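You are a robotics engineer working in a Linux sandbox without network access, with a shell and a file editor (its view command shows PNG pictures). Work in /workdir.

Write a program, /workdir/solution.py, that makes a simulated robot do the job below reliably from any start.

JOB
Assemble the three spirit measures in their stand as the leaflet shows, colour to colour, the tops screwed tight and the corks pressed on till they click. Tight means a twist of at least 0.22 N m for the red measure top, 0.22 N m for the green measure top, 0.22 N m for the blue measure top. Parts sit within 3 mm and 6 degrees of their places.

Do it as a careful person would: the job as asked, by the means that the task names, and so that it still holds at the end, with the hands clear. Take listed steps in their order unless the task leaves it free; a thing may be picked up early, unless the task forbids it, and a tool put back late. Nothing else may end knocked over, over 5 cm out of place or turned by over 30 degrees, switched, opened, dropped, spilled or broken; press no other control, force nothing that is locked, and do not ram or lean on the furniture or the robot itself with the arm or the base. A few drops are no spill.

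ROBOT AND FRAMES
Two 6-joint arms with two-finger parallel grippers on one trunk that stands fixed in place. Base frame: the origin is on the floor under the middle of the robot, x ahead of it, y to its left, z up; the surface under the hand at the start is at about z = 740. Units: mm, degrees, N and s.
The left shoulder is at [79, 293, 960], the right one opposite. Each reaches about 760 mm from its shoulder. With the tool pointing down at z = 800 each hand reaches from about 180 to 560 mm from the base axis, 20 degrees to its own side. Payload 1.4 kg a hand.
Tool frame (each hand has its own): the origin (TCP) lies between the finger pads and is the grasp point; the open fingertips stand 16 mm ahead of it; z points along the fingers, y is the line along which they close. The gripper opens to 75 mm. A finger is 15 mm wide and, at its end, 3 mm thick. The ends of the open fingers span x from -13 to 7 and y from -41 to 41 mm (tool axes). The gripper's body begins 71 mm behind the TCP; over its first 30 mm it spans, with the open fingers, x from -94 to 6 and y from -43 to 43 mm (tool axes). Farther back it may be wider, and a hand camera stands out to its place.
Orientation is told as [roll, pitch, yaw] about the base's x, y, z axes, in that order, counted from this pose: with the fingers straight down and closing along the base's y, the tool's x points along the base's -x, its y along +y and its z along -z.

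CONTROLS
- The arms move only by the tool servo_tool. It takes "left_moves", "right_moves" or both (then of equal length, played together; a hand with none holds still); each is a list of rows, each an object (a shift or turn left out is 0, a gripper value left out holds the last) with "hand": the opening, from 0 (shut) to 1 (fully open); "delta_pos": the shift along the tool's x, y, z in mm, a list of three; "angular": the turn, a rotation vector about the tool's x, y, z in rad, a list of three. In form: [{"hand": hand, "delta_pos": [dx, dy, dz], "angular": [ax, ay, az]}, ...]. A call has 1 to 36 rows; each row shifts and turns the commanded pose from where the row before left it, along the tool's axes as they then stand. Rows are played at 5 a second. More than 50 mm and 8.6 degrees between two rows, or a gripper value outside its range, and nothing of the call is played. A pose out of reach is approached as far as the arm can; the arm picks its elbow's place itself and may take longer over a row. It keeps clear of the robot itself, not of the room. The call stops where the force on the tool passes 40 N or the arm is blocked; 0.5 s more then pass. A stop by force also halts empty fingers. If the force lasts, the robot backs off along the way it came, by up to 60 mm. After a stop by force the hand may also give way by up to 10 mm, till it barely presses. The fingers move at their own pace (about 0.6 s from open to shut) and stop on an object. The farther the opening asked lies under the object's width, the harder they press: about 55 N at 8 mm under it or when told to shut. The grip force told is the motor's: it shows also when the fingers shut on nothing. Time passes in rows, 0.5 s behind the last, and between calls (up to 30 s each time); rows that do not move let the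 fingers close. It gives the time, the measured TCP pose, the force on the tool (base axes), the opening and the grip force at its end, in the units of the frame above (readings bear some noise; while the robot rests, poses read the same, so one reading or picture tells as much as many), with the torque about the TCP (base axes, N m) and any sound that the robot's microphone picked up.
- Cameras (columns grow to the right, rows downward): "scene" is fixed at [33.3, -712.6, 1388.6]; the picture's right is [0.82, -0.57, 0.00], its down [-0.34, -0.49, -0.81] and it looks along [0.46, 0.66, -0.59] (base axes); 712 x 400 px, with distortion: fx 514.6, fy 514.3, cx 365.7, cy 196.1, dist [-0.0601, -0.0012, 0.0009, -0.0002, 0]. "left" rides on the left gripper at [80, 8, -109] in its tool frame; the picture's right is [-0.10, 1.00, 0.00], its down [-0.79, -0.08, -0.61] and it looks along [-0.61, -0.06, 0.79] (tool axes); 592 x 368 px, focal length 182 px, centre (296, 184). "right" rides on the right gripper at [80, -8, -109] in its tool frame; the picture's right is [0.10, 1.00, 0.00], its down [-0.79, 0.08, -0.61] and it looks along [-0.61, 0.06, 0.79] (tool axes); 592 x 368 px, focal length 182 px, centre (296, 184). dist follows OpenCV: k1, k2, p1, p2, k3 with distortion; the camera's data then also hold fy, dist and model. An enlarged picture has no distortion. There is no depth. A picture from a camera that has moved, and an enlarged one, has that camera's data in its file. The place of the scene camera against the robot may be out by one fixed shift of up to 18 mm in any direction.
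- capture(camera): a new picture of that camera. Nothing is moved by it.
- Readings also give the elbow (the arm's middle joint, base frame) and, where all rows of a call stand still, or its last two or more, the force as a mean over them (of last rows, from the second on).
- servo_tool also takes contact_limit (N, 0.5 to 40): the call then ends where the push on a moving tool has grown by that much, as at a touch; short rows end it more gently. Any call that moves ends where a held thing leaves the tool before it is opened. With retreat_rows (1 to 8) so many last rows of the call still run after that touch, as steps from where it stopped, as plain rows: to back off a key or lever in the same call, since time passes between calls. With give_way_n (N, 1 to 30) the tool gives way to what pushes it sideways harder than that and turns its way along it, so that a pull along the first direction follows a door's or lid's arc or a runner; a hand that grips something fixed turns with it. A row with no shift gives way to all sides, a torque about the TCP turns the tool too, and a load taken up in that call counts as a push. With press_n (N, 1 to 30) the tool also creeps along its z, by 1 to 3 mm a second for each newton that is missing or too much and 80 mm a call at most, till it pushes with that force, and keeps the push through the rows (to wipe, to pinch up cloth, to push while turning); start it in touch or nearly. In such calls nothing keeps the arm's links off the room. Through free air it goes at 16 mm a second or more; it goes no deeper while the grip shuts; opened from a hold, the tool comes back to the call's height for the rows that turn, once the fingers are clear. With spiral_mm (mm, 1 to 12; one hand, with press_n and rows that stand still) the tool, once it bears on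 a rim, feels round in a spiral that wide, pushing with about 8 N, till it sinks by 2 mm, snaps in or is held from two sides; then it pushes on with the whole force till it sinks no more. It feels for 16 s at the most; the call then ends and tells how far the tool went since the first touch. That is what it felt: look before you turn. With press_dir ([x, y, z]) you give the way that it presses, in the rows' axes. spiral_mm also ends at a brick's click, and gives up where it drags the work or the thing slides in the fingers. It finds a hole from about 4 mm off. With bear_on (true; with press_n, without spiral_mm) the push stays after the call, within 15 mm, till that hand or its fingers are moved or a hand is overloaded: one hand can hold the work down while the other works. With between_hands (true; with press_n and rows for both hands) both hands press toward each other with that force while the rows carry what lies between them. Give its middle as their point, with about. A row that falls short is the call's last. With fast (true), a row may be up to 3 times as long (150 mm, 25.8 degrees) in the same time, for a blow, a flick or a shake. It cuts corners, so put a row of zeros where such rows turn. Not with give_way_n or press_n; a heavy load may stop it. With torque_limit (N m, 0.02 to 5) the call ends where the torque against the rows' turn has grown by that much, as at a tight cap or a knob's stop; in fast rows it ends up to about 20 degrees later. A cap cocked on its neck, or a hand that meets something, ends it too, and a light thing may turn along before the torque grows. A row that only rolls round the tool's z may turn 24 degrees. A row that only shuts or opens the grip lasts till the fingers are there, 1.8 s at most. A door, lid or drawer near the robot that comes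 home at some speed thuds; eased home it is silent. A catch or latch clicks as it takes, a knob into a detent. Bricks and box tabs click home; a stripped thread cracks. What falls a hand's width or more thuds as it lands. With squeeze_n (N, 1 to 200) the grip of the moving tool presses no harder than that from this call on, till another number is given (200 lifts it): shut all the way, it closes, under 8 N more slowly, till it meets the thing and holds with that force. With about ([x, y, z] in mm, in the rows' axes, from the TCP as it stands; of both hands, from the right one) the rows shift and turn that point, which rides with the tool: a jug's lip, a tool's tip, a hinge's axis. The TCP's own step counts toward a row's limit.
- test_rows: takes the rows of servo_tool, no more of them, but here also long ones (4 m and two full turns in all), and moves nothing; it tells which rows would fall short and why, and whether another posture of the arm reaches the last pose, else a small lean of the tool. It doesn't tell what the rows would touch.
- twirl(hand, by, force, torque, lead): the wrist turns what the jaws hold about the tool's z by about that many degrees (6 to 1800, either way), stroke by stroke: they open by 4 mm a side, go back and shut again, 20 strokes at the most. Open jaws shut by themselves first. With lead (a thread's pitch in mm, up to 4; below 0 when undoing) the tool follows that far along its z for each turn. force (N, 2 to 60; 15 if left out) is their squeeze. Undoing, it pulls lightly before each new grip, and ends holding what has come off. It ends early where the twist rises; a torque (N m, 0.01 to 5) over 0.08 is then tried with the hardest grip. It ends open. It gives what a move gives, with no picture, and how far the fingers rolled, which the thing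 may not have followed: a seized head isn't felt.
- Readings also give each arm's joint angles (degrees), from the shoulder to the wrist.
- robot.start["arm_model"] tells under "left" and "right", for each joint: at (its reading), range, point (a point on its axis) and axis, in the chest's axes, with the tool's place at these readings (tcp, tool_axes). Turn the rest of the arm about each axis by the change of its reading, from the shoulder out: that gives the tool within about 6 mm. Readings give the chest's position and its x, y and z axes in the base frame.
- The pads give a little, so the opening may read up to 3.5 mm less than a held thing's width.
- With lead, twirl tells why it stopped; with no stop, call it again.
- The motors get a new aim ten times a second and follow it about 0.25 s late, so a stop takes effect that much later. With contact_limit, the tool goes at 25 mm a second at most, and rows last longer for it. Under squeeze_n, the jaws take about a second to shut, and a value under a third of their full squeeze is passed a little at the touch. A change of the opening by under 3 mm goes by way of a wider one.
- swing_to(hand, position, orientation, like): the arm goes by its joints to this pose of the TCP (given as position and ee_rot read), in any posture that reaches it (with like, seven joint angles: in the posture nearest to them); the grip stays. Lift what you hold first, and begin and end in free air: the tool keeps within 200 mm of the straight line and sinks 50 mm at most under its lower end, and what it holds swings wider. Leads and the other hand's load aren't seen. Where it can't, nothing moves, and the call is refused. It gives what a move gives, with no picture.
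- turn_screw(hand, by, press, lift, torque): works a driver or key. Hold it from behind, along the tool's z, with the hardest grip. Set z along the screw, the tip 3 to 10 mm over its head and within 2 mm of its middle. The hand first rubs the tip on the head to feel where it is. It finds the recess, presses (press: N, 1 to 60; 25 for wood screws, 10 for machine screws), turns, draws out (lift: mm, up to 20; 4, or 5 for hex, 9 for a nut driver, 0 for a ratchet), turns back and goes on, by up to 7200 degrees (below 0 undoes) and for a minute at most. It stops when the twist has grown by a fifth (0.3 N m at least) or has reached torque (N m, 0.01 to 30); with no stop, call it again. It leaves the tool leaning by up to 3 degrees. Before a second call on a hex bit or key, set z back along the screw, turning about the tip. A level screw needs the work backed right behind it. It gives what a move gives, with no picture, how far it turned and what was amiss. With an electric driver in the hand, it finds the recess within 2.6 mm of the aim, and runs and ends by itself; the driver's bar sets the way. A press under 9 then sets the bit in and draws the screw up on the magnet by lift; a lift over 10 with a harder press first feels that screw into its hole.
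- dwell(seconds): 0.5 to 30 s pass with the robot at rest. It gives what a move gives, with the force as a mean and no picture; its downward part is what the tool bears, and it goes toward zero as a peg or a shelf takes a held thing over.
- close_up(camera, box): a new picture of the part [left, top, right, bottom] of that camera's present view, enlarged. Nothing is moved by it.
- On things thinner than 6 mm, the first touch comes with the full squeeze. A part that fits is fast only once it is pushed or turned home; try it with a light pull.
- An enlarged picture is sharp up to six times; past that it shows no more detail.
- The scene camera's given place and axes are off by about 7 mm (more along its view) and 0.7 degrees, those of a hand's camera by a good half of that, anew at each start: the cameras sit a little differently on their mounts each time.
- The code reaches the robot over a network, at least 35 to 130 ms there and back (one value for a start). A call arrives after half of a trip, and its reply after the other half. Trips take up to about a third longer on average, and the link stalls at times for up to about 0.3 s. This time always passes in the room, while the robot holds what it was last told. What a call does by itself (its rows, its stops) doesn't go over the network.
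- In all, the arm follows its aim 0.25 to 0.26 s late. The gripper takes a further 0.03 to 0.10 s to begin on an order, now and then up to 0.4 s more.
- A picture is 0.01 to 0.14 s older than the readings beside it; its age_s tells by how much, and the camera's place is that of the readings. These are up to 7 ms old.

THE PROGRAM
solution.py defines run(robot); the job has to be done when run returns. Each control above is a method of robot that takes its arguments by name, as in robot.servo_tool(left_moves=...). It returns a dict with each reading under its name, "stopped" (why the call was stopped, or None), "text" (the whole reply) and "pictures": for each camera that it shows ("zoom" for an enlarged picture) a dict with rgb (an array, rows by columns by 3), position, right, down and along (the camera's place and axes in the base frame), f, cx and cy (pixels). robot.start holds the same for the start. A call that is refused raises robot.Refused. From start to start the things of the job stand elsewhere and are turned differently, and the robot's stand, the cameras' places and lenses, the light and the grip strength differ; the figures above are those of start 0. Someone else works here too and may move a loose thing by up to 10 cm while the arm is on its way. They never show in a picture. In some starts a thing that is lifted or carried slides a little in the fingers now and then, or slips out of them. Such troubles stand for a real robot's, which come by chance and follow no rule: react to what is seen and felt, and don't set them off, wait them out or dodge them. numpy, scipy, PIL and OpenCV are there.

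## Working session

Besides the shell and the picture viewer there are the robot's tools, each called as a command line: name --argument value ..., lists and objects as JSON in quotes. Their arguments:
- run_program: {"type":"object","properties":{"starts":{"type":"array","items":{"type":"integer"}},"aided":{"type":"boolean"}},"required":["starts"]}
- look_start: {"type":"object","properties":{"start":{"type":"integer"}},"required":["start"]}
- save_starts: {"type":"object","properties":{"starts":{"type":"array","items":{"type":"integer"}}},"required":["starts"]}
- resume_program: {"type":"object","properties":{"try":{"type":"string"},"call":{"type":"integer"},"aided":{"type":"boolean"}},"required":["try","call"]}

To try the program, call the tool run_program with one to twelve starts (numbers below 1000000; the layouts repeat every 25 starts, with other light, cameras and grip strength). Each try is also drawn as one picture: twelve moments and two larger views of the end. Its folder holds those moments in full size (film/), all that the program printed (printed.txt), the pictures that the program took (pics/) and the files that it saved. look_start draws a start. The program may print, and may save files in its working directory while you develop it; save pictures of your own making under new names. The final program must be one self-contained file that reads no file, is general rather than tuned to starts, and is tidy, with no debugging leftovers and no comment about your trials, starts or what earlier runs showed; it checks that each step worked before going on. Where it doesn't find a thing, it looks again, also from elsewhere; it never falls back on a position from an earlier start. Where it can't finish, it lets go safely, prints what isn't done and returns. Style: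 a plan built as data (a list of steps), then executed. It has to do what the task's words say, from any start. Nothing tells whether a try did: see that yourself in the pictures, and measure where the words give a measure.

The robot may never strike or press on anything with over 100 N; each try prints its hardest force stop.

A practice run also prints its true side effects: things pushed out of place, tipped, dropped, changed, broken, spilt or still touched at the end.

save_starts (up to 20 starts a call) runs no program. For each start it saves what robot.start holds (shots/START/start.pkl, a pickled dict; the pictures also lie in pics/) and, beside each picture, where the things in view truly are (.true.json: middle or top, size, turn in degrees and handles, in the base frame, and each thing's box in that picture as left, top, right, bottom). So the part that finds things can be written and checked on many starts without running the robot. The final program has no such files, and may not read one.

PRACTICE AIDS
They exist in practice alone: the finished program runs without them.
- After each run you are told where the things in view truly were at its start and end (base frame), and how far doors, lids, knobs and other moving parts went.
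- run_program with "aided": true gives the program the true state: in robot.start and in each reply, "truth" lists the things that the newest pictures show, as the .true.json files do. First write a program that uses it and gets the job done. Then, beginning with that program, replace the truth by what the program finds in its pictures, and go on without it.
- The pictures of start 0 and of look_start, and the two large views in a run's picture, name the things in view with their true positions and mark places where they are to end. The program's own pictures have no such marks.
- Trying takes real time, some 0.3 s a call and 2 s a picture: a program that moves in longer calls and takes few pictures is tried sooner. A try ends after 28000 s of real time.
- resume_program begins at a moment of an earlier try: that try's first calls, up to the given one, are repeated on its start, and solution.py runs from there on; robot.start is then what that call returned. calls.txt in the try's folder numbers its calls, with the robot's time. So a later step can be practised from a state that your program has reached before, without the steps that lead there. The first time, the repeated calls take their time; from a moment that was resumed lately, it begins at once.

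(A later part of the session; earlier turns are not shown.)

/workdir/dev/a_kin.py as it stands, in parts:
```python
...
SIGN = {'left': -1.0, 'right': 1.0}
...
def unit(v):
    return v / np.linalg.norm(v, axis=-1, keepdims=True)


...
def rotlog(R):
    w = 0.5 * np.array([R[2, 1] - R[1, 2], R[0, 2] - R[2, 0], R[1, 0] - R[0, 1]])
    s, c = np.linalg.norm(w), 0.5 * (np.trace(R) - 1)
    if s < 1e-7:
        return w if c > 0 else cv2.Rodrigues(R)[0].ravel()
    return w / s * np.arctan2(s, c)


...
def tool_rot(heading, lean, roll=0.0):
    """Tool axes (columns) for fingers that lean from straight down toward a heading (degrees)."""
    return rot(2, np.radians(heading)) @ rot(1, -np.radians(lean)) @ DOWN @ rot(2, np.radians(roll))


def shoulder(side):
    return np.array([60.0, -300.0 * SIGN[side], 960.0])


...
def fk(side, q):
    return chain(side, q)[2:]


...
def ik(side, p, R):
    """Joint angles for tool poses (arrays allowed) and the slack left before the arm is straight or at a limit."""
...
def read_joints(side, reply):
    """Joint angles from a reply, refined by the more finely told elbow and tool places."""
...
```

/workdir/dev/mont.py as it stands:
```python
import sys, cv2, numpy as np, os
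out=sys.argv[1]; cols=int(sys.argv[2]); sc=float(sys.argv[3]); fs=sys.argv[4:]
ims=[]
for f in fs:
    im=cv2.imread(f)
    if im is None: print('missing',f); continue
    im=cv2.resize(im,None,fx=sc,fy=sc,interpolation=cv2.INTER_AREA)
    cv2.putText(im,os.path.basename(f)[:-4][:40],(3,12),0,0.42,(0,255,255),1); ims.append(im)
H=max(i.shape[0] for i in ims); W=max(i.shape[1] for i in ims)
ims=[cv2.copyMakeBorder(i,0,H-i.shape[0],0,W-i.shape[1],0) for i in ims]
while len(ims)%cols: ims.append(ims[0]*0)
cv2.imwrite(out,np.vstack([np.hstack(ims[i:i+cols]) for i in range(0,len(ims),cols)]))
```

View /workdir/pics/m.png

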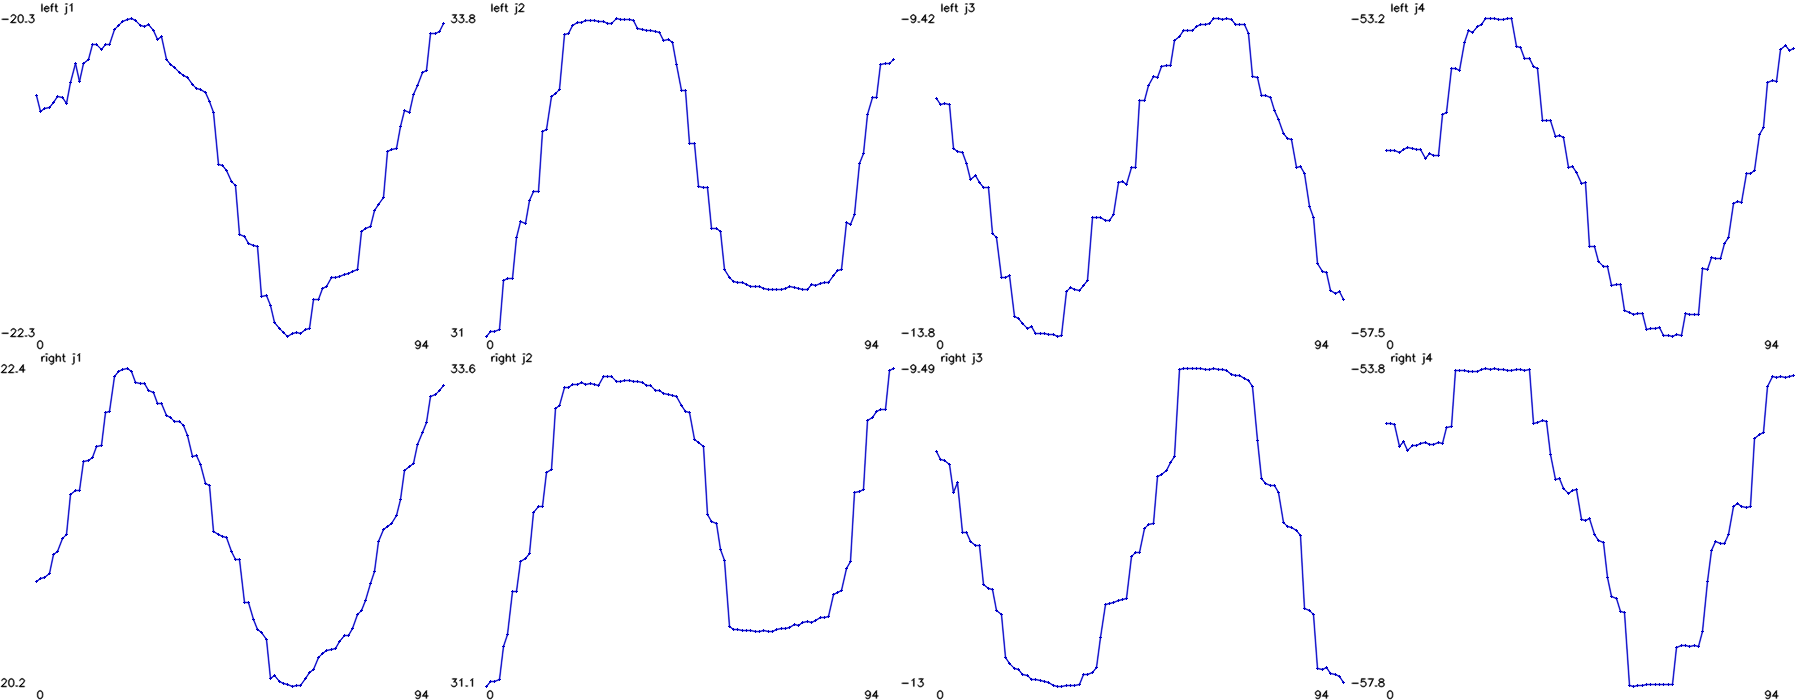

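```bash
cd /workdir; cat > dev/x_arm0.py <<'EOF'
import pickle
np.set_printoptions(precision=2,suppress=True,linewidth=170)
BAND=np.radians([0.47,1.5,1.3,1.1,0.85,0.9])
def project(c,P):
    d=np.asarray(P)-c['position']; z=d@c['along']
    return np.stack([d@c['right']/z*c['f']+c['cx'],d@c['down']/z*c['f']+c['cy']],-1)
class A0:
    def __init__(s,robot,side):
        s.robot=robot;s.side=side;s.r=robot.start;s.q=read_joints(side,s.r);s.cmd=s.q.copy()
    def play(s,qs,hand=None,**k):
        out=[];p,R=fk(s.side,s.cmd)
        for q in qs:
            p1,R1=fk(s.side,q); out.append({'delta_pos':(R.T@(p1-p)).tolist(),'angular':rotlog(R.T@R1).tolist()}); p,R=p1,R1
            if hand is not None: out[-1]['hand']=hand
        s.cmd=qs[-1]; s.r=s.robot.servo_tool(**{s.side+'_moves':out},**k); s.q=read_joints(s.side,s.r)
        if s.r['stopped']: print('STOP',s.r['stopped'])
        return s.r
    def go(s,p,R,hand=None,step=35,pad=3,**k):
        q,sl=ik(s.side,np.array(p,float),R)
        if sl<3: return None
        p0,R0=fk(s.side,s.q)
        n=int(max(2,np.linalg.norm(p-p0)/step+1,np.degrees(np.abs(q-s.q).max())/4+1,np.degrees(np.linalg.norm(rotlog(R0.T@R)))/5+1))
        n=min(n,32)
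        d=np.sign(q-s.q)*BAND
        return s.play([s.q+(q-s.q)*min(1,(i+1)/n)+d for i in range(n+pad)],hand,**k)
    def cam(s):
        p,R=fk(s.side,s.q); g=SIGN[s.side]
        right=unit(np.array([0.097*g,0.995,0])); along=unit(np.array([-0.6087,0.0594*g,0.791]))
        return dict(position=p+R@[80,-8*g,-109.6],right=R@right,along=R@along,down=R@np.cross(along,right),f=181.5,cx=296,cy=184)
    def zoom(s,P,m=12):
        u=project(s.cam(),P); a=np.maximum(u.min(0)-m,0); b=np.minimum(u.max(0)+m,[592,368])
        if (b-a).min()<10: return None
        return s.robot.close_up(camera=s.side,box=[int(a[0]),int(a[1]),int(b[0]),int(b[1])])['pictures']['zoom']
EOF
cat > e4.py <<'EOF'
def run(robot):
    A={s:A0(robot,s) for s in SIGN}; log=[]
    sp=robot.start['pictures']['scene']
    y0={3:-135,15:-85,13:-120}[{197:3,199:15,166:13}[int(round(sp['position'][0]))]]
    C=np.array([550,y0,745.]); box=C+np.array([[a,b,0] for a in(-50,50) for b in(-160,160)])
    for dy in (-85,0,85):
        u=project(sp,C+[0,dy,0]); log.append(('scene',robot.close_up(camera='scene',box=[int(u[0]-55),int(u[1]-32),int(u[0]+55),int(u[1]+32)])['pictures']['zoom']))
    rng=np.random.default_rng(1)
    for s,a in A.items():
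        a.go(np.array([330,-300*SIGN[s],1000]),tool_rot(0,10))
    for s,a in A.items():
        k=0
        while k<30:
            p=np.array([rng.uniform(300,600),y0+rng.uniform(-200,200)-SIGN[s]*100,rng.uniform(900,960)])
            to=np.degrees(np.arctan2(C[1]-p[1],C[0]+120-p[0]))
            R=tool_rot(to+rng.uniform(-30,30),rng.uniform(0,45),rng.uniform(-10,10))
            q,sl=ik(s,p,R)
            if sl<10 or np.hypot(*(p-shoulder(s))[:2])<300 or q[0]*SIGN[s]>0.9: continue
            q0=a.q; a.q=q; u=project(a.cam(),C); a.q=q0
            if not(130<u[0]<460 and 40<u[1]<170): continue
            a.go(p,R); k+=1
            log.append((s,a.zoom(box),a.q,a.cmd,q)); print(s,np.degrees(a.q-q),a.r['stopped'])
        a.go(np.array([330,-300*SIGN[s],1000]),tool_rot(0,10))
    pickle.dump(log,open('log.pkl','wb'))
    L,Rr=A['left'],A['right']
    L.go(np.array([430,130,950]),tool_rot(-50,50))
    for hd,ln,h in ((0,0,1),(0,0,0),(60,0,0.3),(0,40,0.3)):
        Rr.go(np.array([450,-110,930]),tool_rot(hd,ln),hand=h,pad=5)
        p,R=fk('right',Rr.q)
        z=L.zoom(p+np.array([[a,b,c] for a in(-100,100) for b in(-45,45) for c in(-150,20)])@R.T)
        z2=L.zoom(p+np.array([[a,b,c] for a in(-30,20) for b in(-40,40) for c in(-40,20)])@R.T)
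        z3=Rr.zoom(p+np.array([[a,b,c] for a in(-30,20) for b in(-40,40) for c in(-40,20)])@R.T)
        log.append(('grip',z,z2,z3,Rr.q,Rr.r['right_finger_gap']))
    pickle.dump(log,open('log.pkl','wb'))
EOF
cat dev/a_kin.py dev/x_arm0.py e4.py > solution.py
```

```text
(no output)
```

run_program --starts '[3,13,15]'

```text
start 3: the program ran to its end; ended at 283 s after 141 calls; force stops 0; side effects: none; picture: runs/006_start3/film.png
truly, at the start (base frame, mm): red measure body middle [444.0, 65.0, 781.0], turned 53.0 degrees; valve spool middle [379.0, 123.0, 750.0], turned 97.0 degrees; short sight glass middle [275.0, 171.0, 758.0], turned 120.0 degrees; green measure body middle [496.0, 250.0, 788.0], turned -130.0 degrees; valve spool middle [620.0, -5.0, 750.0], turned 175.0 degrees; medium sight glass middle [480.0, 349.0, 764.0], turned -159.0 degrees; blue measure body middle [687.0, 173.0, 797.0], turned -116.0 degrees; valve spool middle [509.0, -374.0, 750.0], turned -152.0 degrees; tall sight glass middle [440.0, -161.0, 774.0], turned -67.0 degrees; red measure top middle [505.0, -437.0, 757.0], turned -136.0 degrees; red collared cork middle [632.0, -435.0, 754.0], turned 12.0 degrees; green measure top middle [627.0, -328.0, 757.0], turned -83.0 degrees; green collared cork middle [437.0, -491.0, 754.0], turned 40.0 degrees; blue measure top middle [591.0, -603.0, 757.0], turned 132.0 degrees; blue collared cork middle [633.0, -157.0, 754.0], turned -156.0 degrees; scrap tray middle [510.0, 715.0, 753.0], turned -90.0 degrees
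truly, at the end (base frame, mm): red measure body middle [444.0, 65.0, 781.0], turned 53.0 degrees; valve spool middle [379.0, 123.0, 750.0], turned 97.0 degrees; short sight glass middle [275.0, 171.0, 758.0], turned 120.0 degrees; green measure body middle [496.0, 250.0, 788.0], turned -130.0 degrees; valve spool middle [620.0, -5.0, 750.0], turned 175.0 degrees; medium sight glass middle [480.0, 349.0, 764.0], turned -159.0 degrees; blue measure body middle [687.0, 173.0, 797.0], turned -116.0 degrees; valve spool middle [509.0, -374.0, 750.0], turned -152.0 degrees; tall sight glass middle [440.0, -161.0, 774.0], turned -67.0 degrees; red measure top middle [505.0, -437.0, 757.0], turned -136.0 degrees; red collared cork middle [632.0, -435.0, 754.0], turned 12.0 degrees; green measure top middle [627.0, -328.0, 757.0], turned -83.0 degrees; green collared cork middle [437.0, -491.0, 754.0], turned 40.0 degrees; blue measure top middle [591.0, -603.0, 757.0], turned 132.0 degrees; blue collared cork middle [633.0, -157.0, 754.0], turned -156.0 degrees; leaflet middle [799.0, -133.0, 873.0], turned -96.0 degrees
.76 -1.75  0.9   0.09  0.19] None
left [ 0.2   1.23 -0.77  0.61  0.05 -0.05] None
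left [ 0.07  0.25 -0.33  0.24  0.22 -0.1 ] None
left [ 0.2   0.43  0.04 -0.24  0.13 -0.19] None
left [-0.44  0.3   0.35 -0.24  0.13 -0.28] None
left [0.34 0.13 0.31 0.53 0.3  0.16] None
left [-0.15 -0.02  0.07 -0.11  0.19 -0.17] None
left [ 0.06  0.33 -0.74  0.06  0.06 -0.04] None
left [ 0.11  0.63 -1.13  0.48  0.38  0.04] None
left [ 0.33  0.34  0.   -0.03  0.16  0.23] None
left [-0.15 -0.32  0.23  0.08  0.15 -0.25] None
left [ 0.3   0.39  0.3   0.27 -0.02 -0.13] None
left [ 0.3  -0.04 -0.    0.21  0.38  0.02] None
left [ 0.04  0.24 -0.47  0.21 -0.19  0.24] None
left [ 0.09  0.15  0.27 -0.03  0.19 -0.22] None
left [ 0.17 -0.37  0.86 -0.79 -0.21 -0.14] None
left [ 0.35  0.09 -0.36  0.61  0.08 -0.26] None
left [ 0.16  0.27 -0.24 -0.2  -0.11  0.12] None
left [ 0.17  0.61 -0.51  0.22  0.36  0.23] None
left [ 0.68  0.51 -0.56  0.69  0.29 -0.01] None
left [ 0.28  0.43 -0.35  0.32 -0.1   0.15] None
left [0.09 0.45 0.29 0.23 0.18 0.06] None
right [-0.11  0.63  0.01 -0.24  0.07 -0.19] None
right [-0.14  0.09  1.1  -0.73  0.2   0.24] None
right [ 0.01 -0.32  0.32 -0.23 -0.01  0.02] None
right [-0.09 -0.47  0.32 -0.05 -0.   -0.11] None
right [ 0.2   0.67 -0.41  0.24  0.04  0.25] None
right [-0.46 -0.23  0.36  0.08 -0.02 -0.08] None
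right [ 0.07  0.1   0.17  0.27 -0.09 -0.07] None
right [-0.24 -1.08  0.5   0.05 -0.26 -0.01] None
right [-0.38 -0.41  0.9  -0.33  0.25  0.2 ] None
right [ 0.11  0.39  0.38 -0.48 -0.31 -0.13] None
right [-0.41 -0.81  0.61  0.21 -0.62 -0.2 ] None
right [-0.44 -0.4   0.15  0.07 -0.12 -0.26] None
right [ 0.18 -0.34  0.76 -0.16 -0.24 -0.04] None
right [-0.26  0.34 -0.2   0.42 -0.34 -0.15] None
right [-0.02 -0.09  0.11  0.32 -0.17 -0.16] None
right [-0.05 -0.55  0.71 -0.15 -0.04 -0.12] None
right [-0.73  0.17 -0.3   0.52 -0.49 -0.37] None
right [-0.21  0.42 -0.36  0.36 -0.23 -0.08] None
right [-0.15 -0.13  0.57  0.57 -0.08 -0.21] None
right [-0.09  0.06  0.47  0.14  0.05  0.23] None
right [-0.19  0.53 -0.36 -0.03 -0.01 -0.16] None
right [-0.1  -0.06  0.16  0.16 -0.28 -0.01] None
right [-0.12 -0.13 -0.2   0.16 -0.08  0.18] None
right [-0.1   0.9  -0.08  0.08  0.38  0.17] None
right [ 0.17 -0.13  0.18 -0.05 -0.4  -0.38] None
right [-0.41  0.03  0.39 -0.05 -0.25 -0.29] None
right [-0.16 -0.31  0.61 -0.26 -0.14 -0.2 ] None
right [-0.3   0.35  0.04  0.08 -0.66  0.02] None
right [-0.2   0.28  0.26  0.03 -0.33 -0.02] None
right [-0.23 -0.46  0.72  0.04 -0.01 -0.16] None

start 13: the program ran to its end; ended at 294 s after 141 calls; force stops 0; side effects: none; picture: runs/006_start13/film.png
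truly, at the start (base frame, mm): red measure body middle [445.0, -189.0, 781.0], turned -63.0 degrees; valve spool middle [367.0, -202.0, 750.0], turned 101.0 degrees; short sight glass middle [451.0, -43.0, 758.0], turned -176.0 degrees; green measure body middle [380.0, 322.0, 788.0], turned -171.0 degrees; valve spool middle [504.0, 97.0, 750.0], turned -103.0 degrees; medium sight glass middle [399.0, 105.0, 764.0], turned 177.0 degrees; blue measure body middle [286.0, -59.0, 797.0], turned 45.0 degrees; valve spool middle [453.0, -343.0, 750.0], turned -9.0 degrees; tall sight glass middle [539.0, 267.0, 774.0], turned 62.0 degrees; red measure top middle [646.0, -224.0, 757.0], turned 86.0 degrees; red collared cork middle [647.0, -52.0, 754.0], turned 132.0 degrees; green measure top middle [394.0, -363.0, 757.0], turned 113.0 degrees; green collared cork middle [609.0, -383.0, 754.0], turned -174.0 degrees; blue measure top middle [692.0, -471.0, 757.0], turned -142.0 degrees; blue collared cork middle [394.0, -507.0, 754.0], turned 78.0 degrees; scrap tray middle [510.0, 715.0, 753.0], turned -90.0 degrees
truly, at the end (base frame, mm): red measure body middle [445.0, -189.0, 781.0], turned -63.0 degrees; valve spool middle [367.0, -202.0, 750.0], turned 101.0 degrees; short sight glass middle [451.0, -43.0, 758.0], turned -176.0 degrees; green measure body middle [380.0, 322.0, 788.0], turned -171.0 degrees; valve spool middle [504.0, 97.0, 750.0], turned -103.0 degrees; medium sight glass middle [399.0, 105.0, 764.0], turned 177.0 degrees; blue measure body middle [286.0, -59.0, 797.0], turned 45.0 degrees; valve spool middle [453.0, -343.0, 750.0], turned -9.0 degrees; tall sight glass middle [539.0, 267.0, 774.0], turned 62.0 degrees; red measure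 top middle [646.0, -224.0, 757.0], turned 86.0 degrees; red collared cork middle [647.0, -52.0, 754.0], turned 132.0 degrees; green measure top middle [394.0, -363.0, 757.0], turned 113.0 degrees; green collared cork middle [609.0, -383.0, 754.0], turned -174.0 degrees; blue measure top middle [692.0, -471.0, 757.0], turned -142.0 degrees; blue collared cork middle [394.0, -507.0, 754.0], turned 78.0 degrees; leaflet middle [807.0, -94.0, 873.0], turned -91.0 degrees
.41  0.12 -0.33 -0.03] None
left [ 0.01  0.25  0.67 -0.25  0.2  -0.24] None
left [-0.45  0.12  0.08  0.17  0.14  0.05] None
left [-0.28 -0.18  0.78 -0.69 -0.42 -0.25] None
left [-0.37  0.4  -0.03  0.31 -0.22 -0.29] None
left [ 0.05  0.07  0.54  0.04  0.13 -0.03] None
left [-0.16 -0.62  1.25 -0.53 -0.04 -0.06] None
left [-0.02 -0.36  0.93 -0.71  0.11 -0.18] None
left [-0.42 -0.06  0.18  0.19 -0.3  -0.14] None
left [-0.2  -0.51  0.84 -0.14  0.25 -0.08] None
left [ 0.22 -0.3   1.18 -0.76  0.03  0.15] None
left [-0.45 -0.26  0.79 -0.09 -0.27 -0.25] None
left [ 0.12 -0.14  1.24 -0.08  0.06  0.1 ] None
left [-0.37 -0.43  0.48 -0.21 -0.51 -0.13] None
left [-0.17 -0.27  0.72 -0.16  0.    0.05] None
left [-0.4  -0.17 -0.94 -1.23 -0.17 -0.11] None
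left [-0.14  0.11  0.4  -0.09  0.22 -0.15] None
left [ 0.1  -1.44  2.86 -1.47 -0.1  -0.04] None
left [-0.38  0.18  1.46 -1.01 -0.06 -0.07] None
left [ 0.06 -0.44  1.09 -0.6  -0.11  0.13] None
left [-0.11 -0.58  1.31 -0.45 -0.25  0.1 ] None
left [-0.42  0.28  0.43 -0.58 -0.13  0.12] None
right [ 0.12 -0.55  0.29 -0.   -0.14  0.13] None
right [ 0.29  0.36 -0.12  0.22  0.27  0.16] None
right [ 0.12  0.51 -0.9   0.93 -0.14  0.27] None
right [ 0.26  0.27  0.13 -0.05  0.02  0.09] None
right [-0.02 -0.35  0.81 -0.66  0.17  0.19] None
right [-0.13  0.23  0.94 -0.71  0.13  0.2 ] None
right [ 0.16 -0.36  0.15 -0.07  0.27  0.39] None
right [ 0.26 -0.79  0.51  0.03  0.49  0.23] None
right [ 0.22  0.29  0.25 -0.04  0.12  0.5 ] None
right [-0.22 -0.17  0.47 -0.28  0.06 -0.08] None
right [0.31 0.19 0.17 0.02 0.06 0.35] None
right [ 0.19 -0.41  0.06  0.02 -0.04  0.43] None
right [-0.29 -0.43  0.85 -0.36  0.22  0.22] None
right [ 0.32  0.33  0.5  -0.2  -0.21  0.26] None
right [-0.14 -0.59  0.56 -0.38 -0.04  0.24] None
right [ 0.38  0.45 -0.6   0.69 -0.08  0.28] None
right [-0.12 -0.31  0.29  0.21  0.21  0.27] None
right [ 0.17 -0.08  0.53 -0.11  0.35  0.19] None
right [ 0.14 -0.33  0.37  0.47  0.17  0.04] None
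right [ 0.38 -0.48  0.44  0.24  0.06  0.49] None
right [-0.19  0.52 -0.08 -0.06  0.06  0.3 ] None
right [-0.05 -0.07  0.21  0.06  0.01  0.21] None
right [ 0.28  0.23  0.41  0.55 -0.04  0.55] None
right [-0.19 -0.59  1.01  0.12 -0.01  0.47] None
right [ 0.09 -0.32  0.56 -0.44  0.2   0.26] None
right [ 0.29 -0.37  0.4   0.08  0.    0.32] None
right [ 0.13 -0.58  0.05 -0.    0.25  0.39] None
right [-0.14 -0.09  0.7  -0.35  0.66  0.43] None
right [ 0.38  0.2  -0.36  0.52 -0.3   0.11] None
right [-0.11 -0.4   0.85 -0.31  0.03  0.15] None

start 15: the program crashed; ended at 85 s after 46 calls; force stops 0; side effects: none; picture: runs/006_start15/film.png
truly, at the start (base frame, mm): red measure body middle [276.0, 259.0, 781.0], turned 16.0 degrees; valve spool middle [519.0, -297.0, 750.0], turned -6.0 degrees; short sight glass middle [449.0, 5.0, 758.0], turned 1.0 degrees; green measure body middle [546.0, 322.0, 788.0], turned 96.0 degrees; valve spool middle [468.0, 217.0, 750.0], turned 166.0 degrees; medium sight glass middle [624.0, 60.0, 764.0], turned -174.0 degrees; blue measure body middle [364.0, 31.0, 797.0], turned -173.0 degrees; valve spool middle [634.0, -49.0, 750.0], turned -5.0 degrees; tall sight glass middle [405.0, 160.0, 774.0], turned -80.0 degrees; red measure top middle [538.0, -540.0, 757.0], turned -36.0 degrees; red collared cork middle [569.0, -345.0, 754.0], turned 2.0 degrees; green measure top middle [400.0, -92.0, 757.0], turned 96.0 degrees; green collared cork middle [704.0, -448.0, 754.0], turned -133.0 degrees; blue measure top middle [540.0, -450.0, 757.0], turned 155.0 degrees; blue collared cork middle [468.0, -330.0, 754.0], turned 5.0 degrees
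truly, at the end (base frame, mm): red measure body middle [276.0, 259.0, 781.0], turned 16.0 degrees; valve spool middle [519.0, -297.0, 750.0], turned -6.0 degrees; short sight glass middle [449.0, 5.0, 758.0], turned 1.0 degrees; green measure body middle [546.0, 322.0, 788.0], turned 96.0 degrees; valve spool middle [468.0, 217.0, 750.0], turned 166.0 degrees; medium sight glass middle [624.0, 60.0, 764.0], turned -174.0 degrees; blue measure body middle [364.0, 31.0, 797.0], turned -173.0 degrees; valve spool middle [634.0, -49.0, 750.0], turned -5.0 degrees; tall sight glass middle [405.0, 160.0, 774.0], turned -80.0 degrees; red measure top middle [538.0, -540.0, 757.0], turned -36.0 degrees; red collared cork middle [569.0, -345.0, 754.0], turned 2.0 degrees; green measure top middle [400.0, -92.0, 757.0], turned 96.0 degrees; green collared cork middle [704.0, -448.0, 754.0], turned -133.0 degrees; blue measure top middle [540.0, -450.0, 757.0], turned 155.0 degrees; blue collared cork middle [468.0, -330.0, 754.0], turned 5.0 degrees; leaflet middle [774.0, -124.0, 873.0], turned -88.0 degrees
left [-0.29  0.85  0.5  -0.29 -0.06  0.04] None
left [ 0.3   0.2  -0.36  0.58 -0.38  0.08] None
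left [ 0.22 -0.32  0.72 -0.76  0.34  0.23] None
left [ 0.21 -0.05  0.51  0.02 -0.01  0.24] None
left [-0.12  0.07  0.55 -0.3  -0.05 -0.22] None
left [0.   0.06 0.03 0.31 0.15 0.33] None
left [ 0.06 -0.32  0.66 -0.47 -0.12 -0.37] None
left [-0.03  0.97 -1.07  0.51  0.19 -0.15] None
left [ 0.29 -0.63  1.29 -0.81 -0.11  0.06] None
left [ 0.15  0.5   0.46 -0.34 -0.04 -0.4 ] None
left [-0.02  0.37  0.68  0.39  0.05  0.19] None
left [-0.04 -0.1   0.73 -0.32  0.3  -0.09] None
left [ 0.24  0.31  0.49 -0.25  0.09  0.32] None
left [-0.39 -0.02 -0.47  0.59  0.16 -0.48] None
left [ 0.17 -0.23 -0.08  0.19  0.14 -0.27] None
left [-0.39  0.3   0.01  0.25 -0.04 -0.17] None
left [ 0.04  0.4   0.82 -0.22 -0.03  0.2 ] None
left [-0.17  0.19 -0.4   0.53  0.   -0.23] None
left [ 0.27 -0.31  0.55 -0.5   0.13  0.11] None
left [-0.13  0.06  0.14  0.1   0.21 -0.01] None
Traceback (most recent call last):
  File "solution.py", line 162, in run
    a.go(p,R); k+=1
    ~~~~^^^^^
  File "solution.py", line 133, in go
    return s.play([s.q+(q-s.q)*min(1,(i+1)/n)+d for i in range(n+pad)],hand,**k)
           ~~~~~~^^^^^^^^^^^^^^^^^^^^^^^^^^^^^^^^^^^^^^^^^^^^^^^^^^^^^^^^^^^^^^^
  File "solution.py", line 123, in play
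    s.cmd=qs[-1]; s.r=s.robot.servo_tool(**{s.side+'_moves':out},**k); s.q=read_joints(s.side,s.r)
                      ~~~~~~~~~~~~~~~~~~^^^^^^^^^^^^^^^^^^^^^^^^^^^^^
Refused: row 1 steps farther than a row can; nothing moved
```

```bash
cd /workdir; d=runs/006_start3; ls $d/pics | wc -l;  python3 dev/mont.py pics/m.png 3 1 $(ls $d/pics/*zoom.png | head -3) $(ls $d/pics/*zoom.png | tail -12)
```

```text
156
```

View /workdir/pics/m.png

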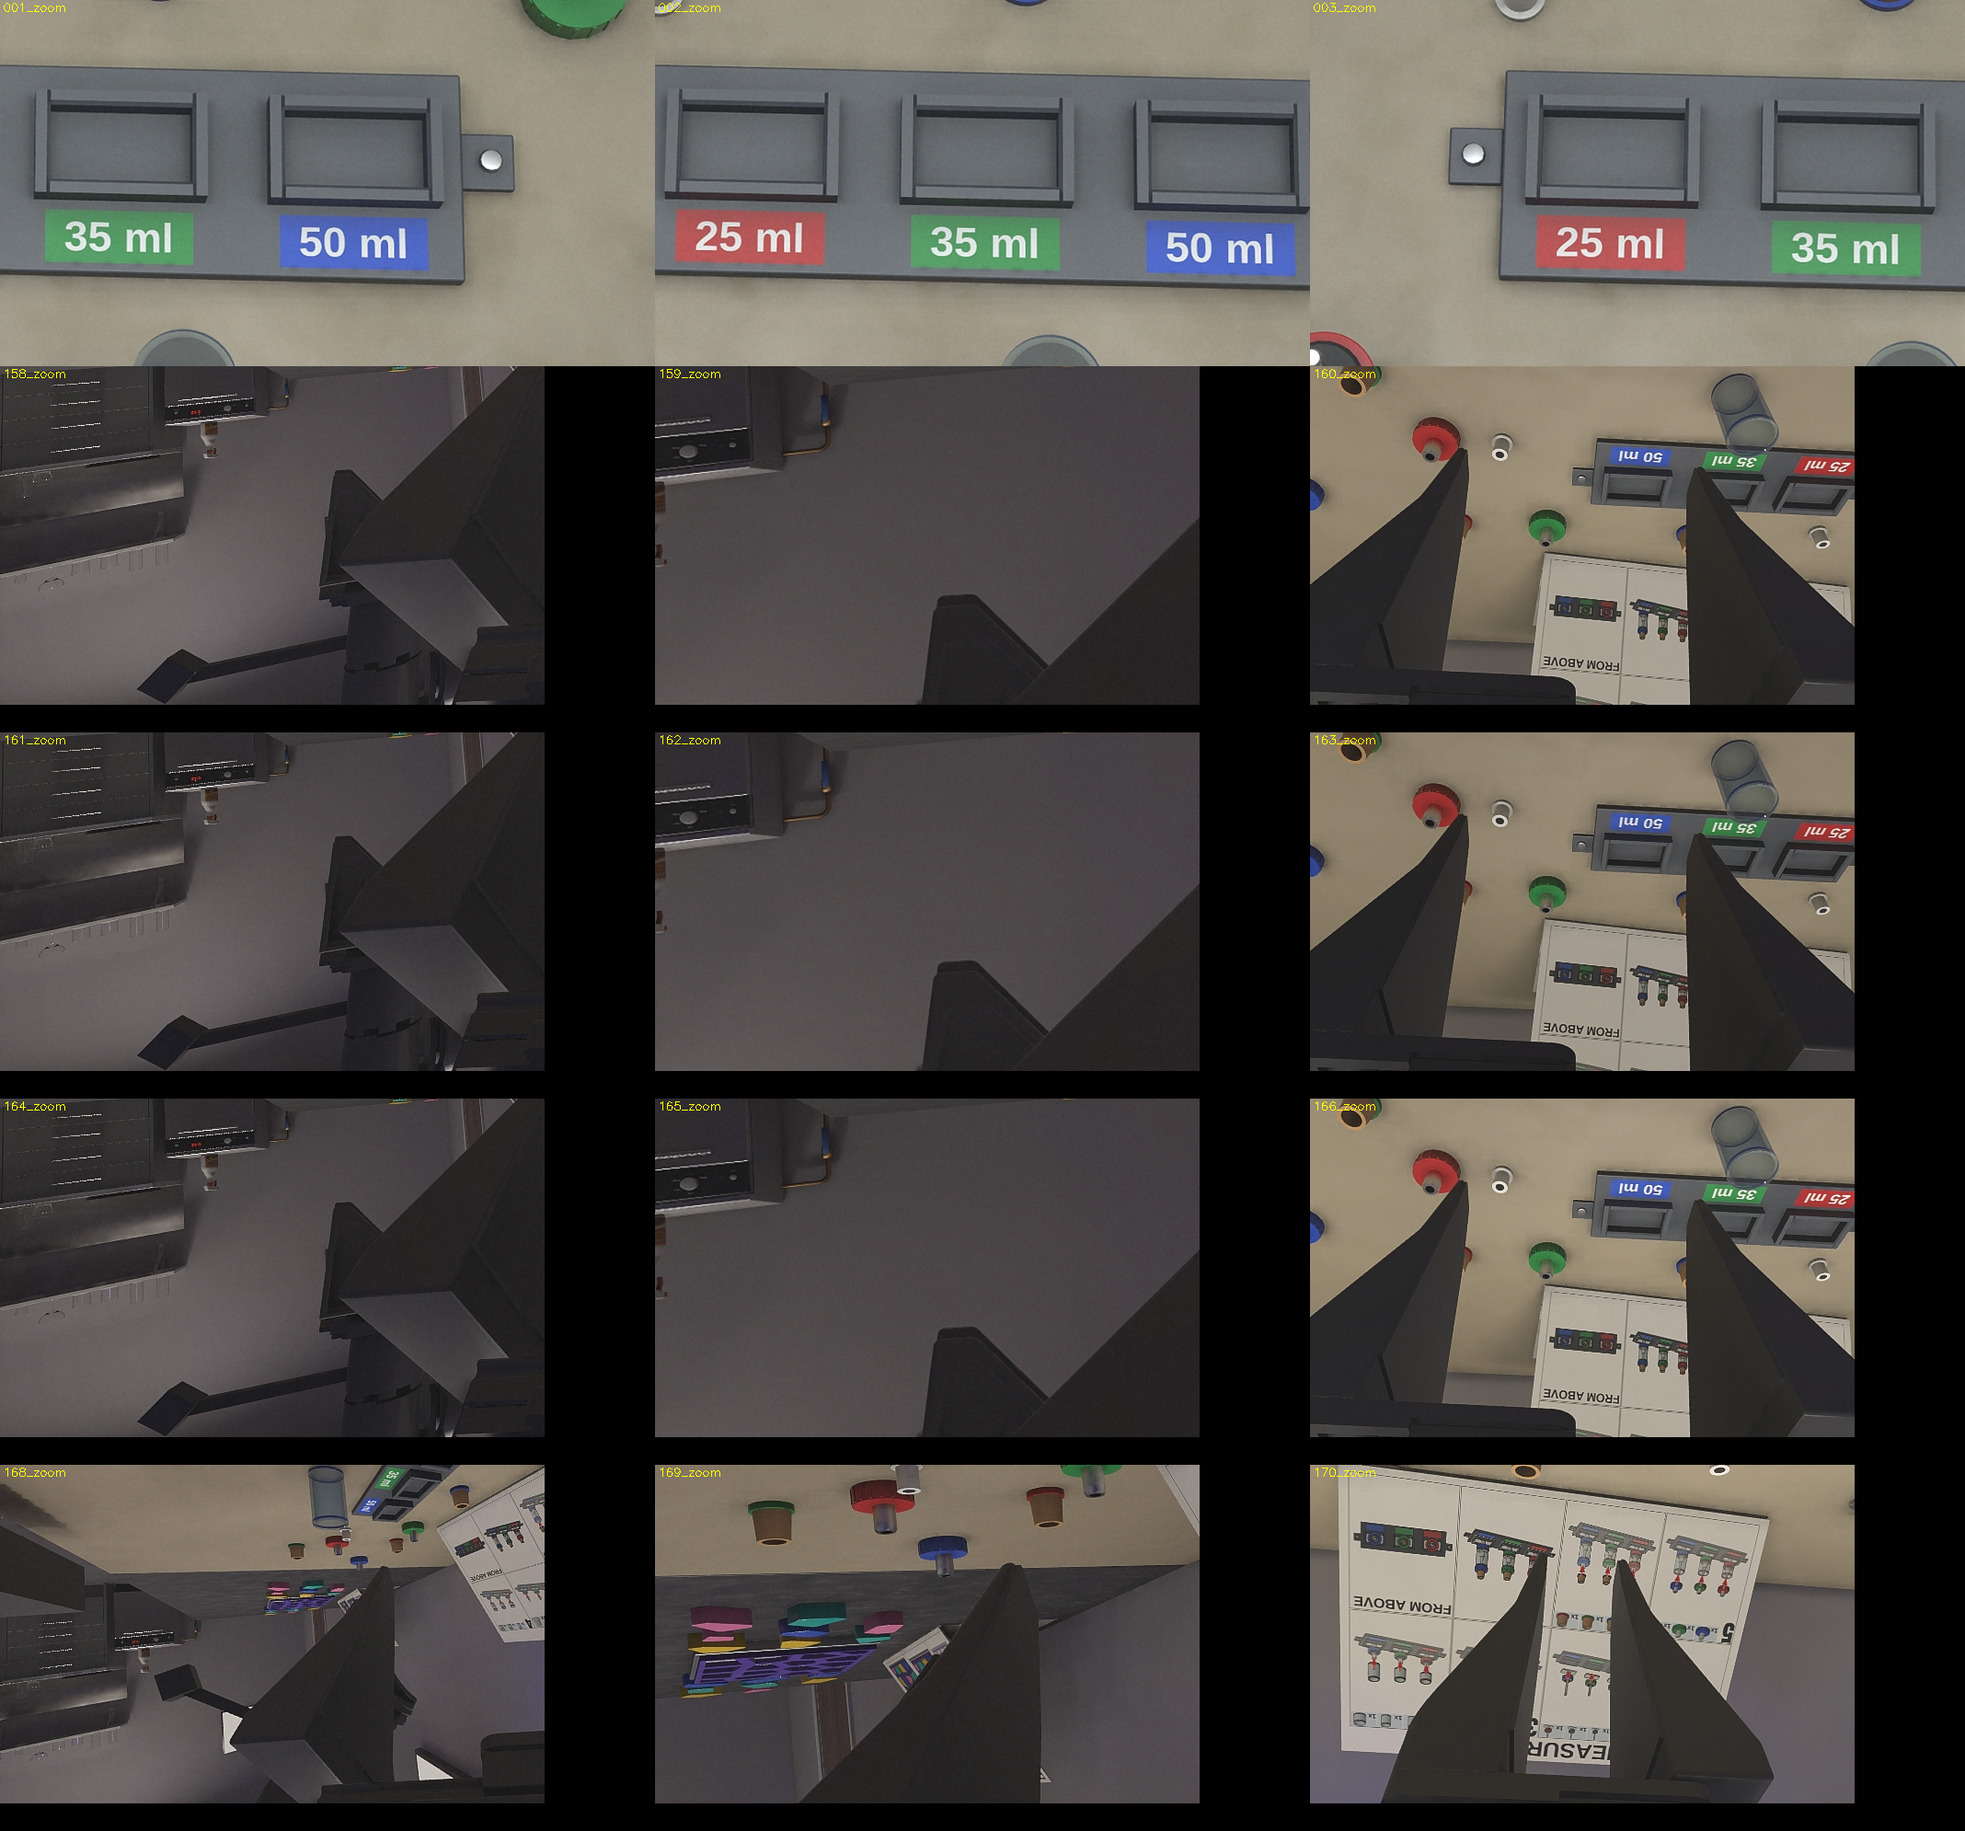

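```bash
cd /workdir; cat > an4.py <<'EOF'
import sys,pickle; sys.path.insert(0,'/workdir/dev')
from a_kin import *
from x_arm0 import project
log=pickle.load(open('runs/006_start3/log.pkl','rb'))
c=log[0][1]
S=7.0
xs=np.arange(620,500,-1/S); ys=np.arange(-100,-330,-1/S)
X,Y=np.meshgrid(xs,ys,indexing='ij'); u=project(c,np.stack([X,Y,X*0+744],-1)).astype('f4')
im=cv2.remap(c['rgb'],u[...,0],u[...,1],cv2.INTER_CUBIC)
H=[l[1] for l in log if l[0] in SIGN]
f=[h['f']/np.linalg.norm(h['position']-[550,-135,745]) for h in H]; k=np.argsort(f)[::-1]
print(np.sort(f)[::-1][:5])
a=np.hstack([cv2.resize(H[i]['rgb'][::-1,::-1],None,fx=1.36,fy=1.36,interpolation=cv2.INTER_CUBIC) for i in k[:2]])
im=np.vstack([im[100:760,:1610],a[:,:1610]])
cv2.imwrite('pics/m.png',im[:,:,::-1])
EOF
python3 an4.py
```

```text
Traceback (most recent call last):
  File "/workdir/an4.py", line 3, in <module>
    from x_arm0 import project
  File "/workdir/dev/x_arm0.py", line 2, in <module>
    np.set_printoptions(precision=2,suppress=True,linewidth=170)
    ^^
NameError: name 'np' is not defined
```

View /workdir/pics/m.png

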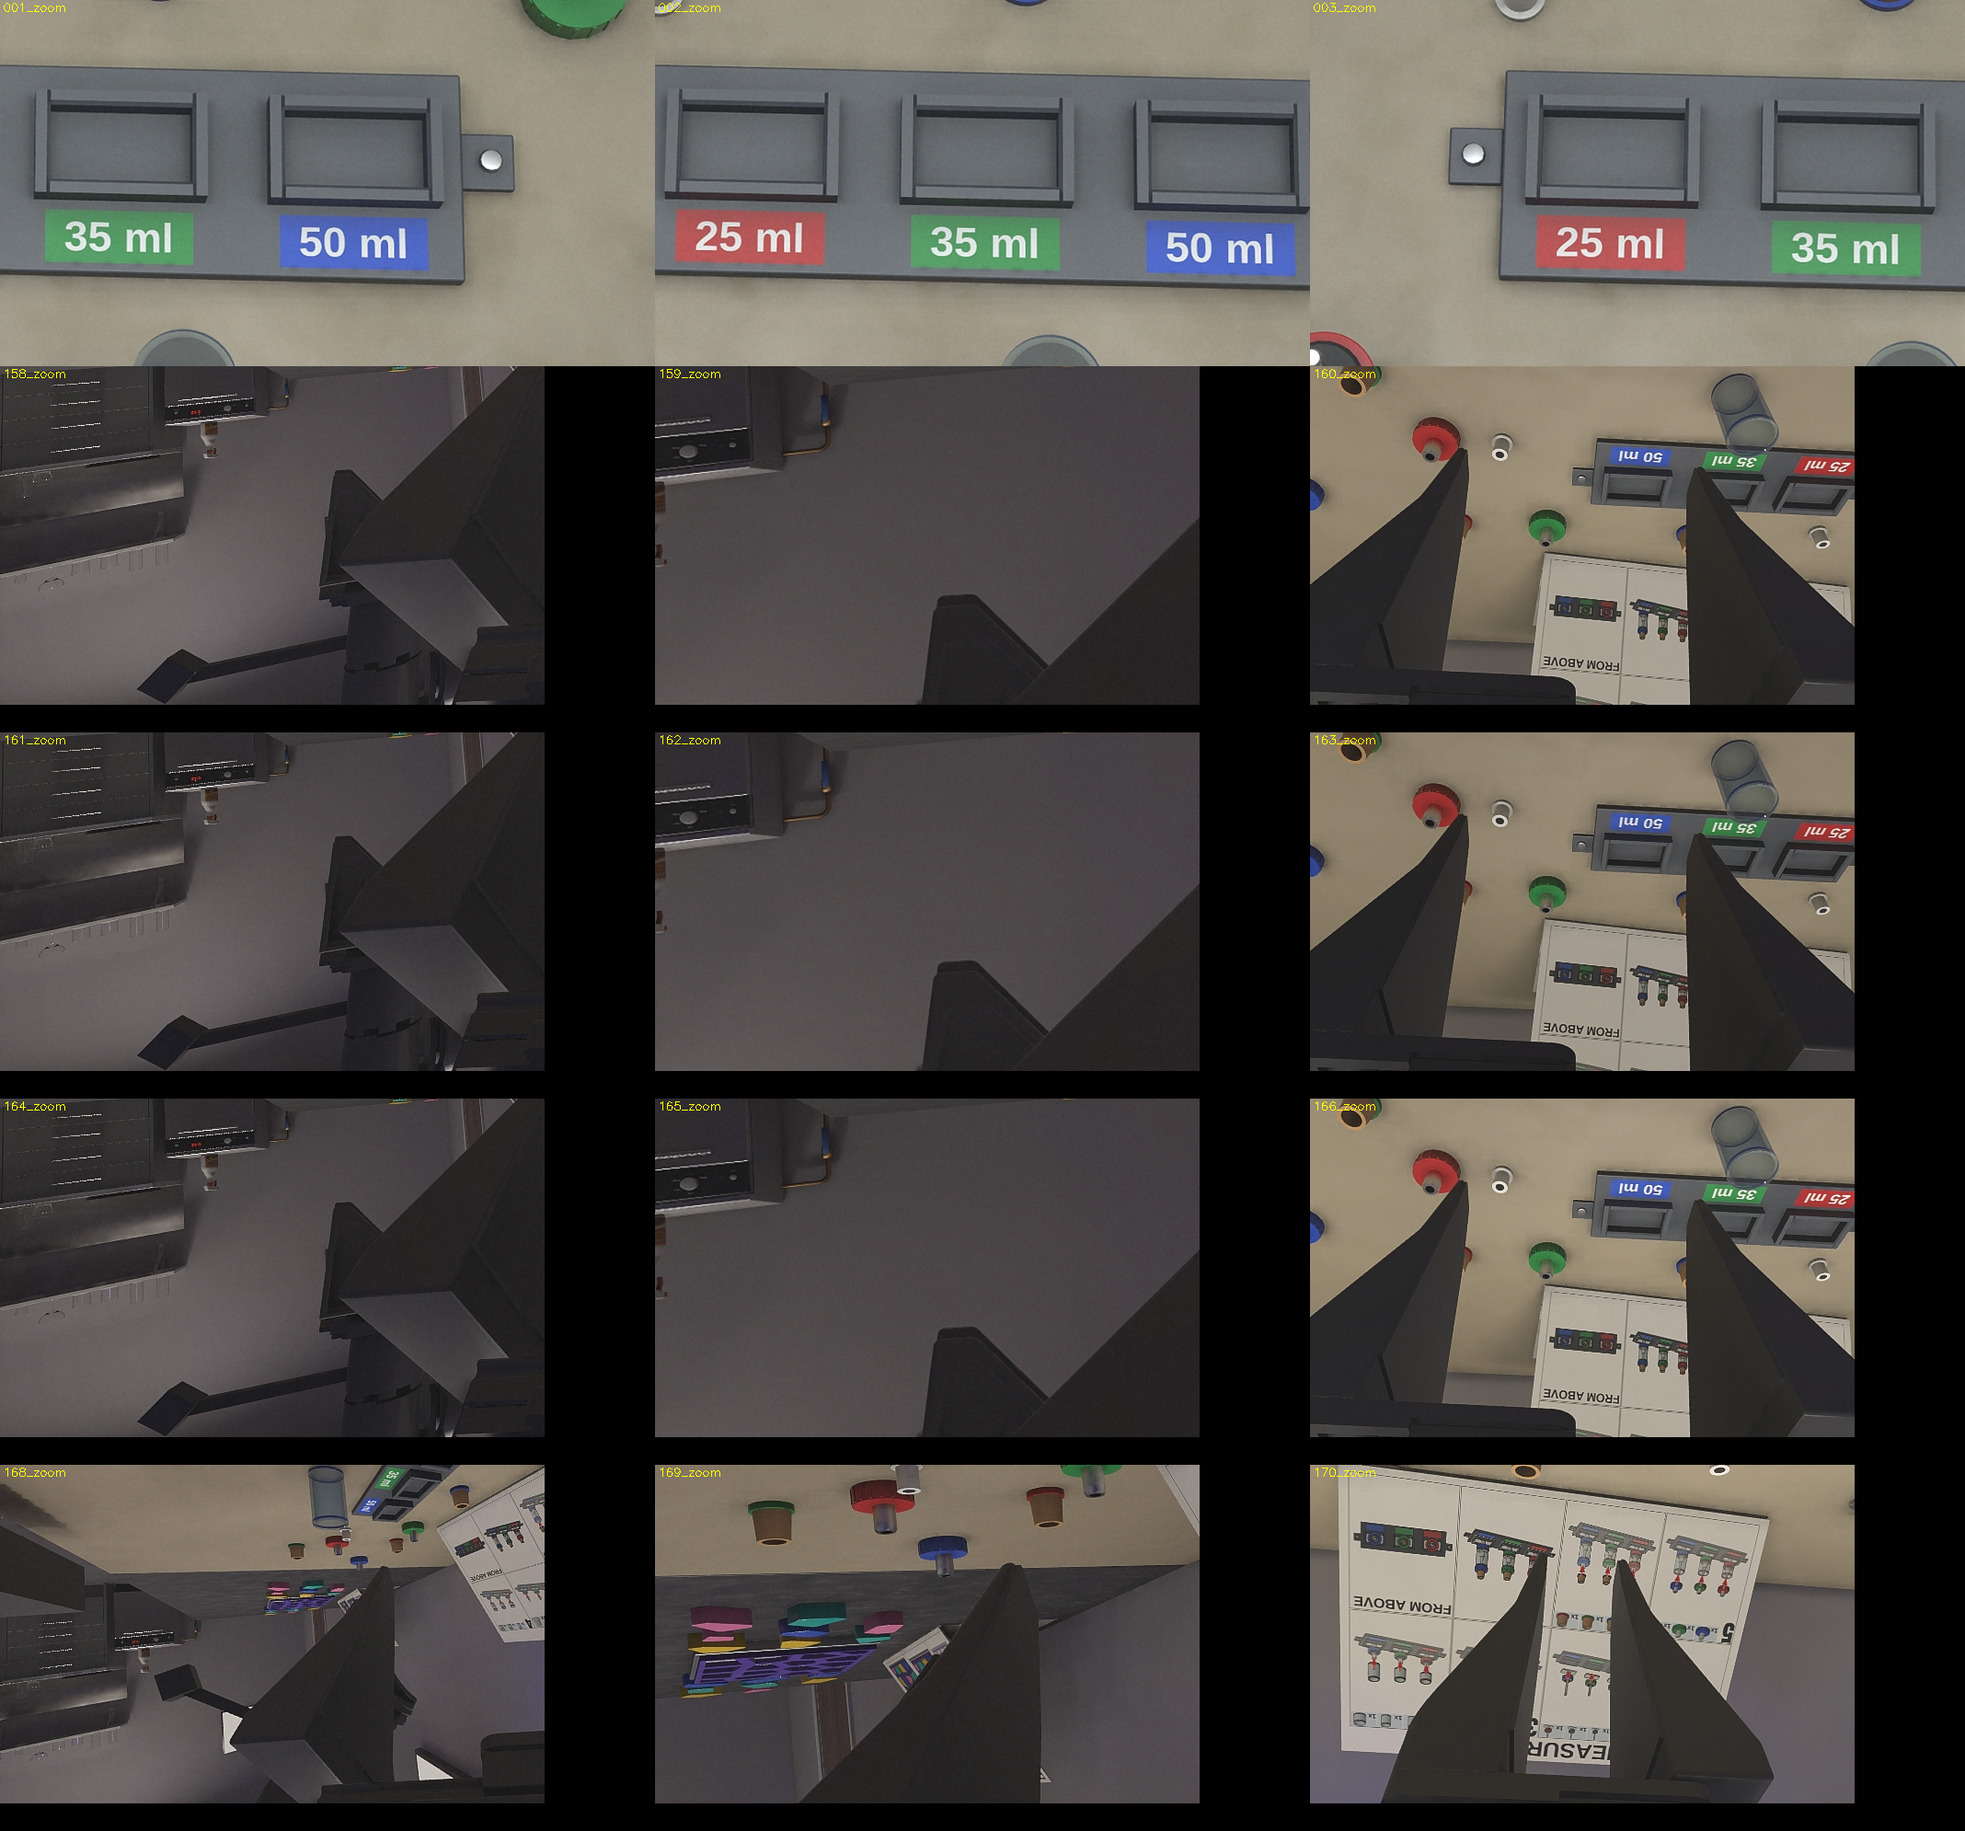

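```bash
cd /workdir; sed -i '1a import numpy as np' dev/x_arm0.py; rm pics/m.png; python3 an4.py
```

```text
[1.65 1.62 1.61 1.56 1.55]
```

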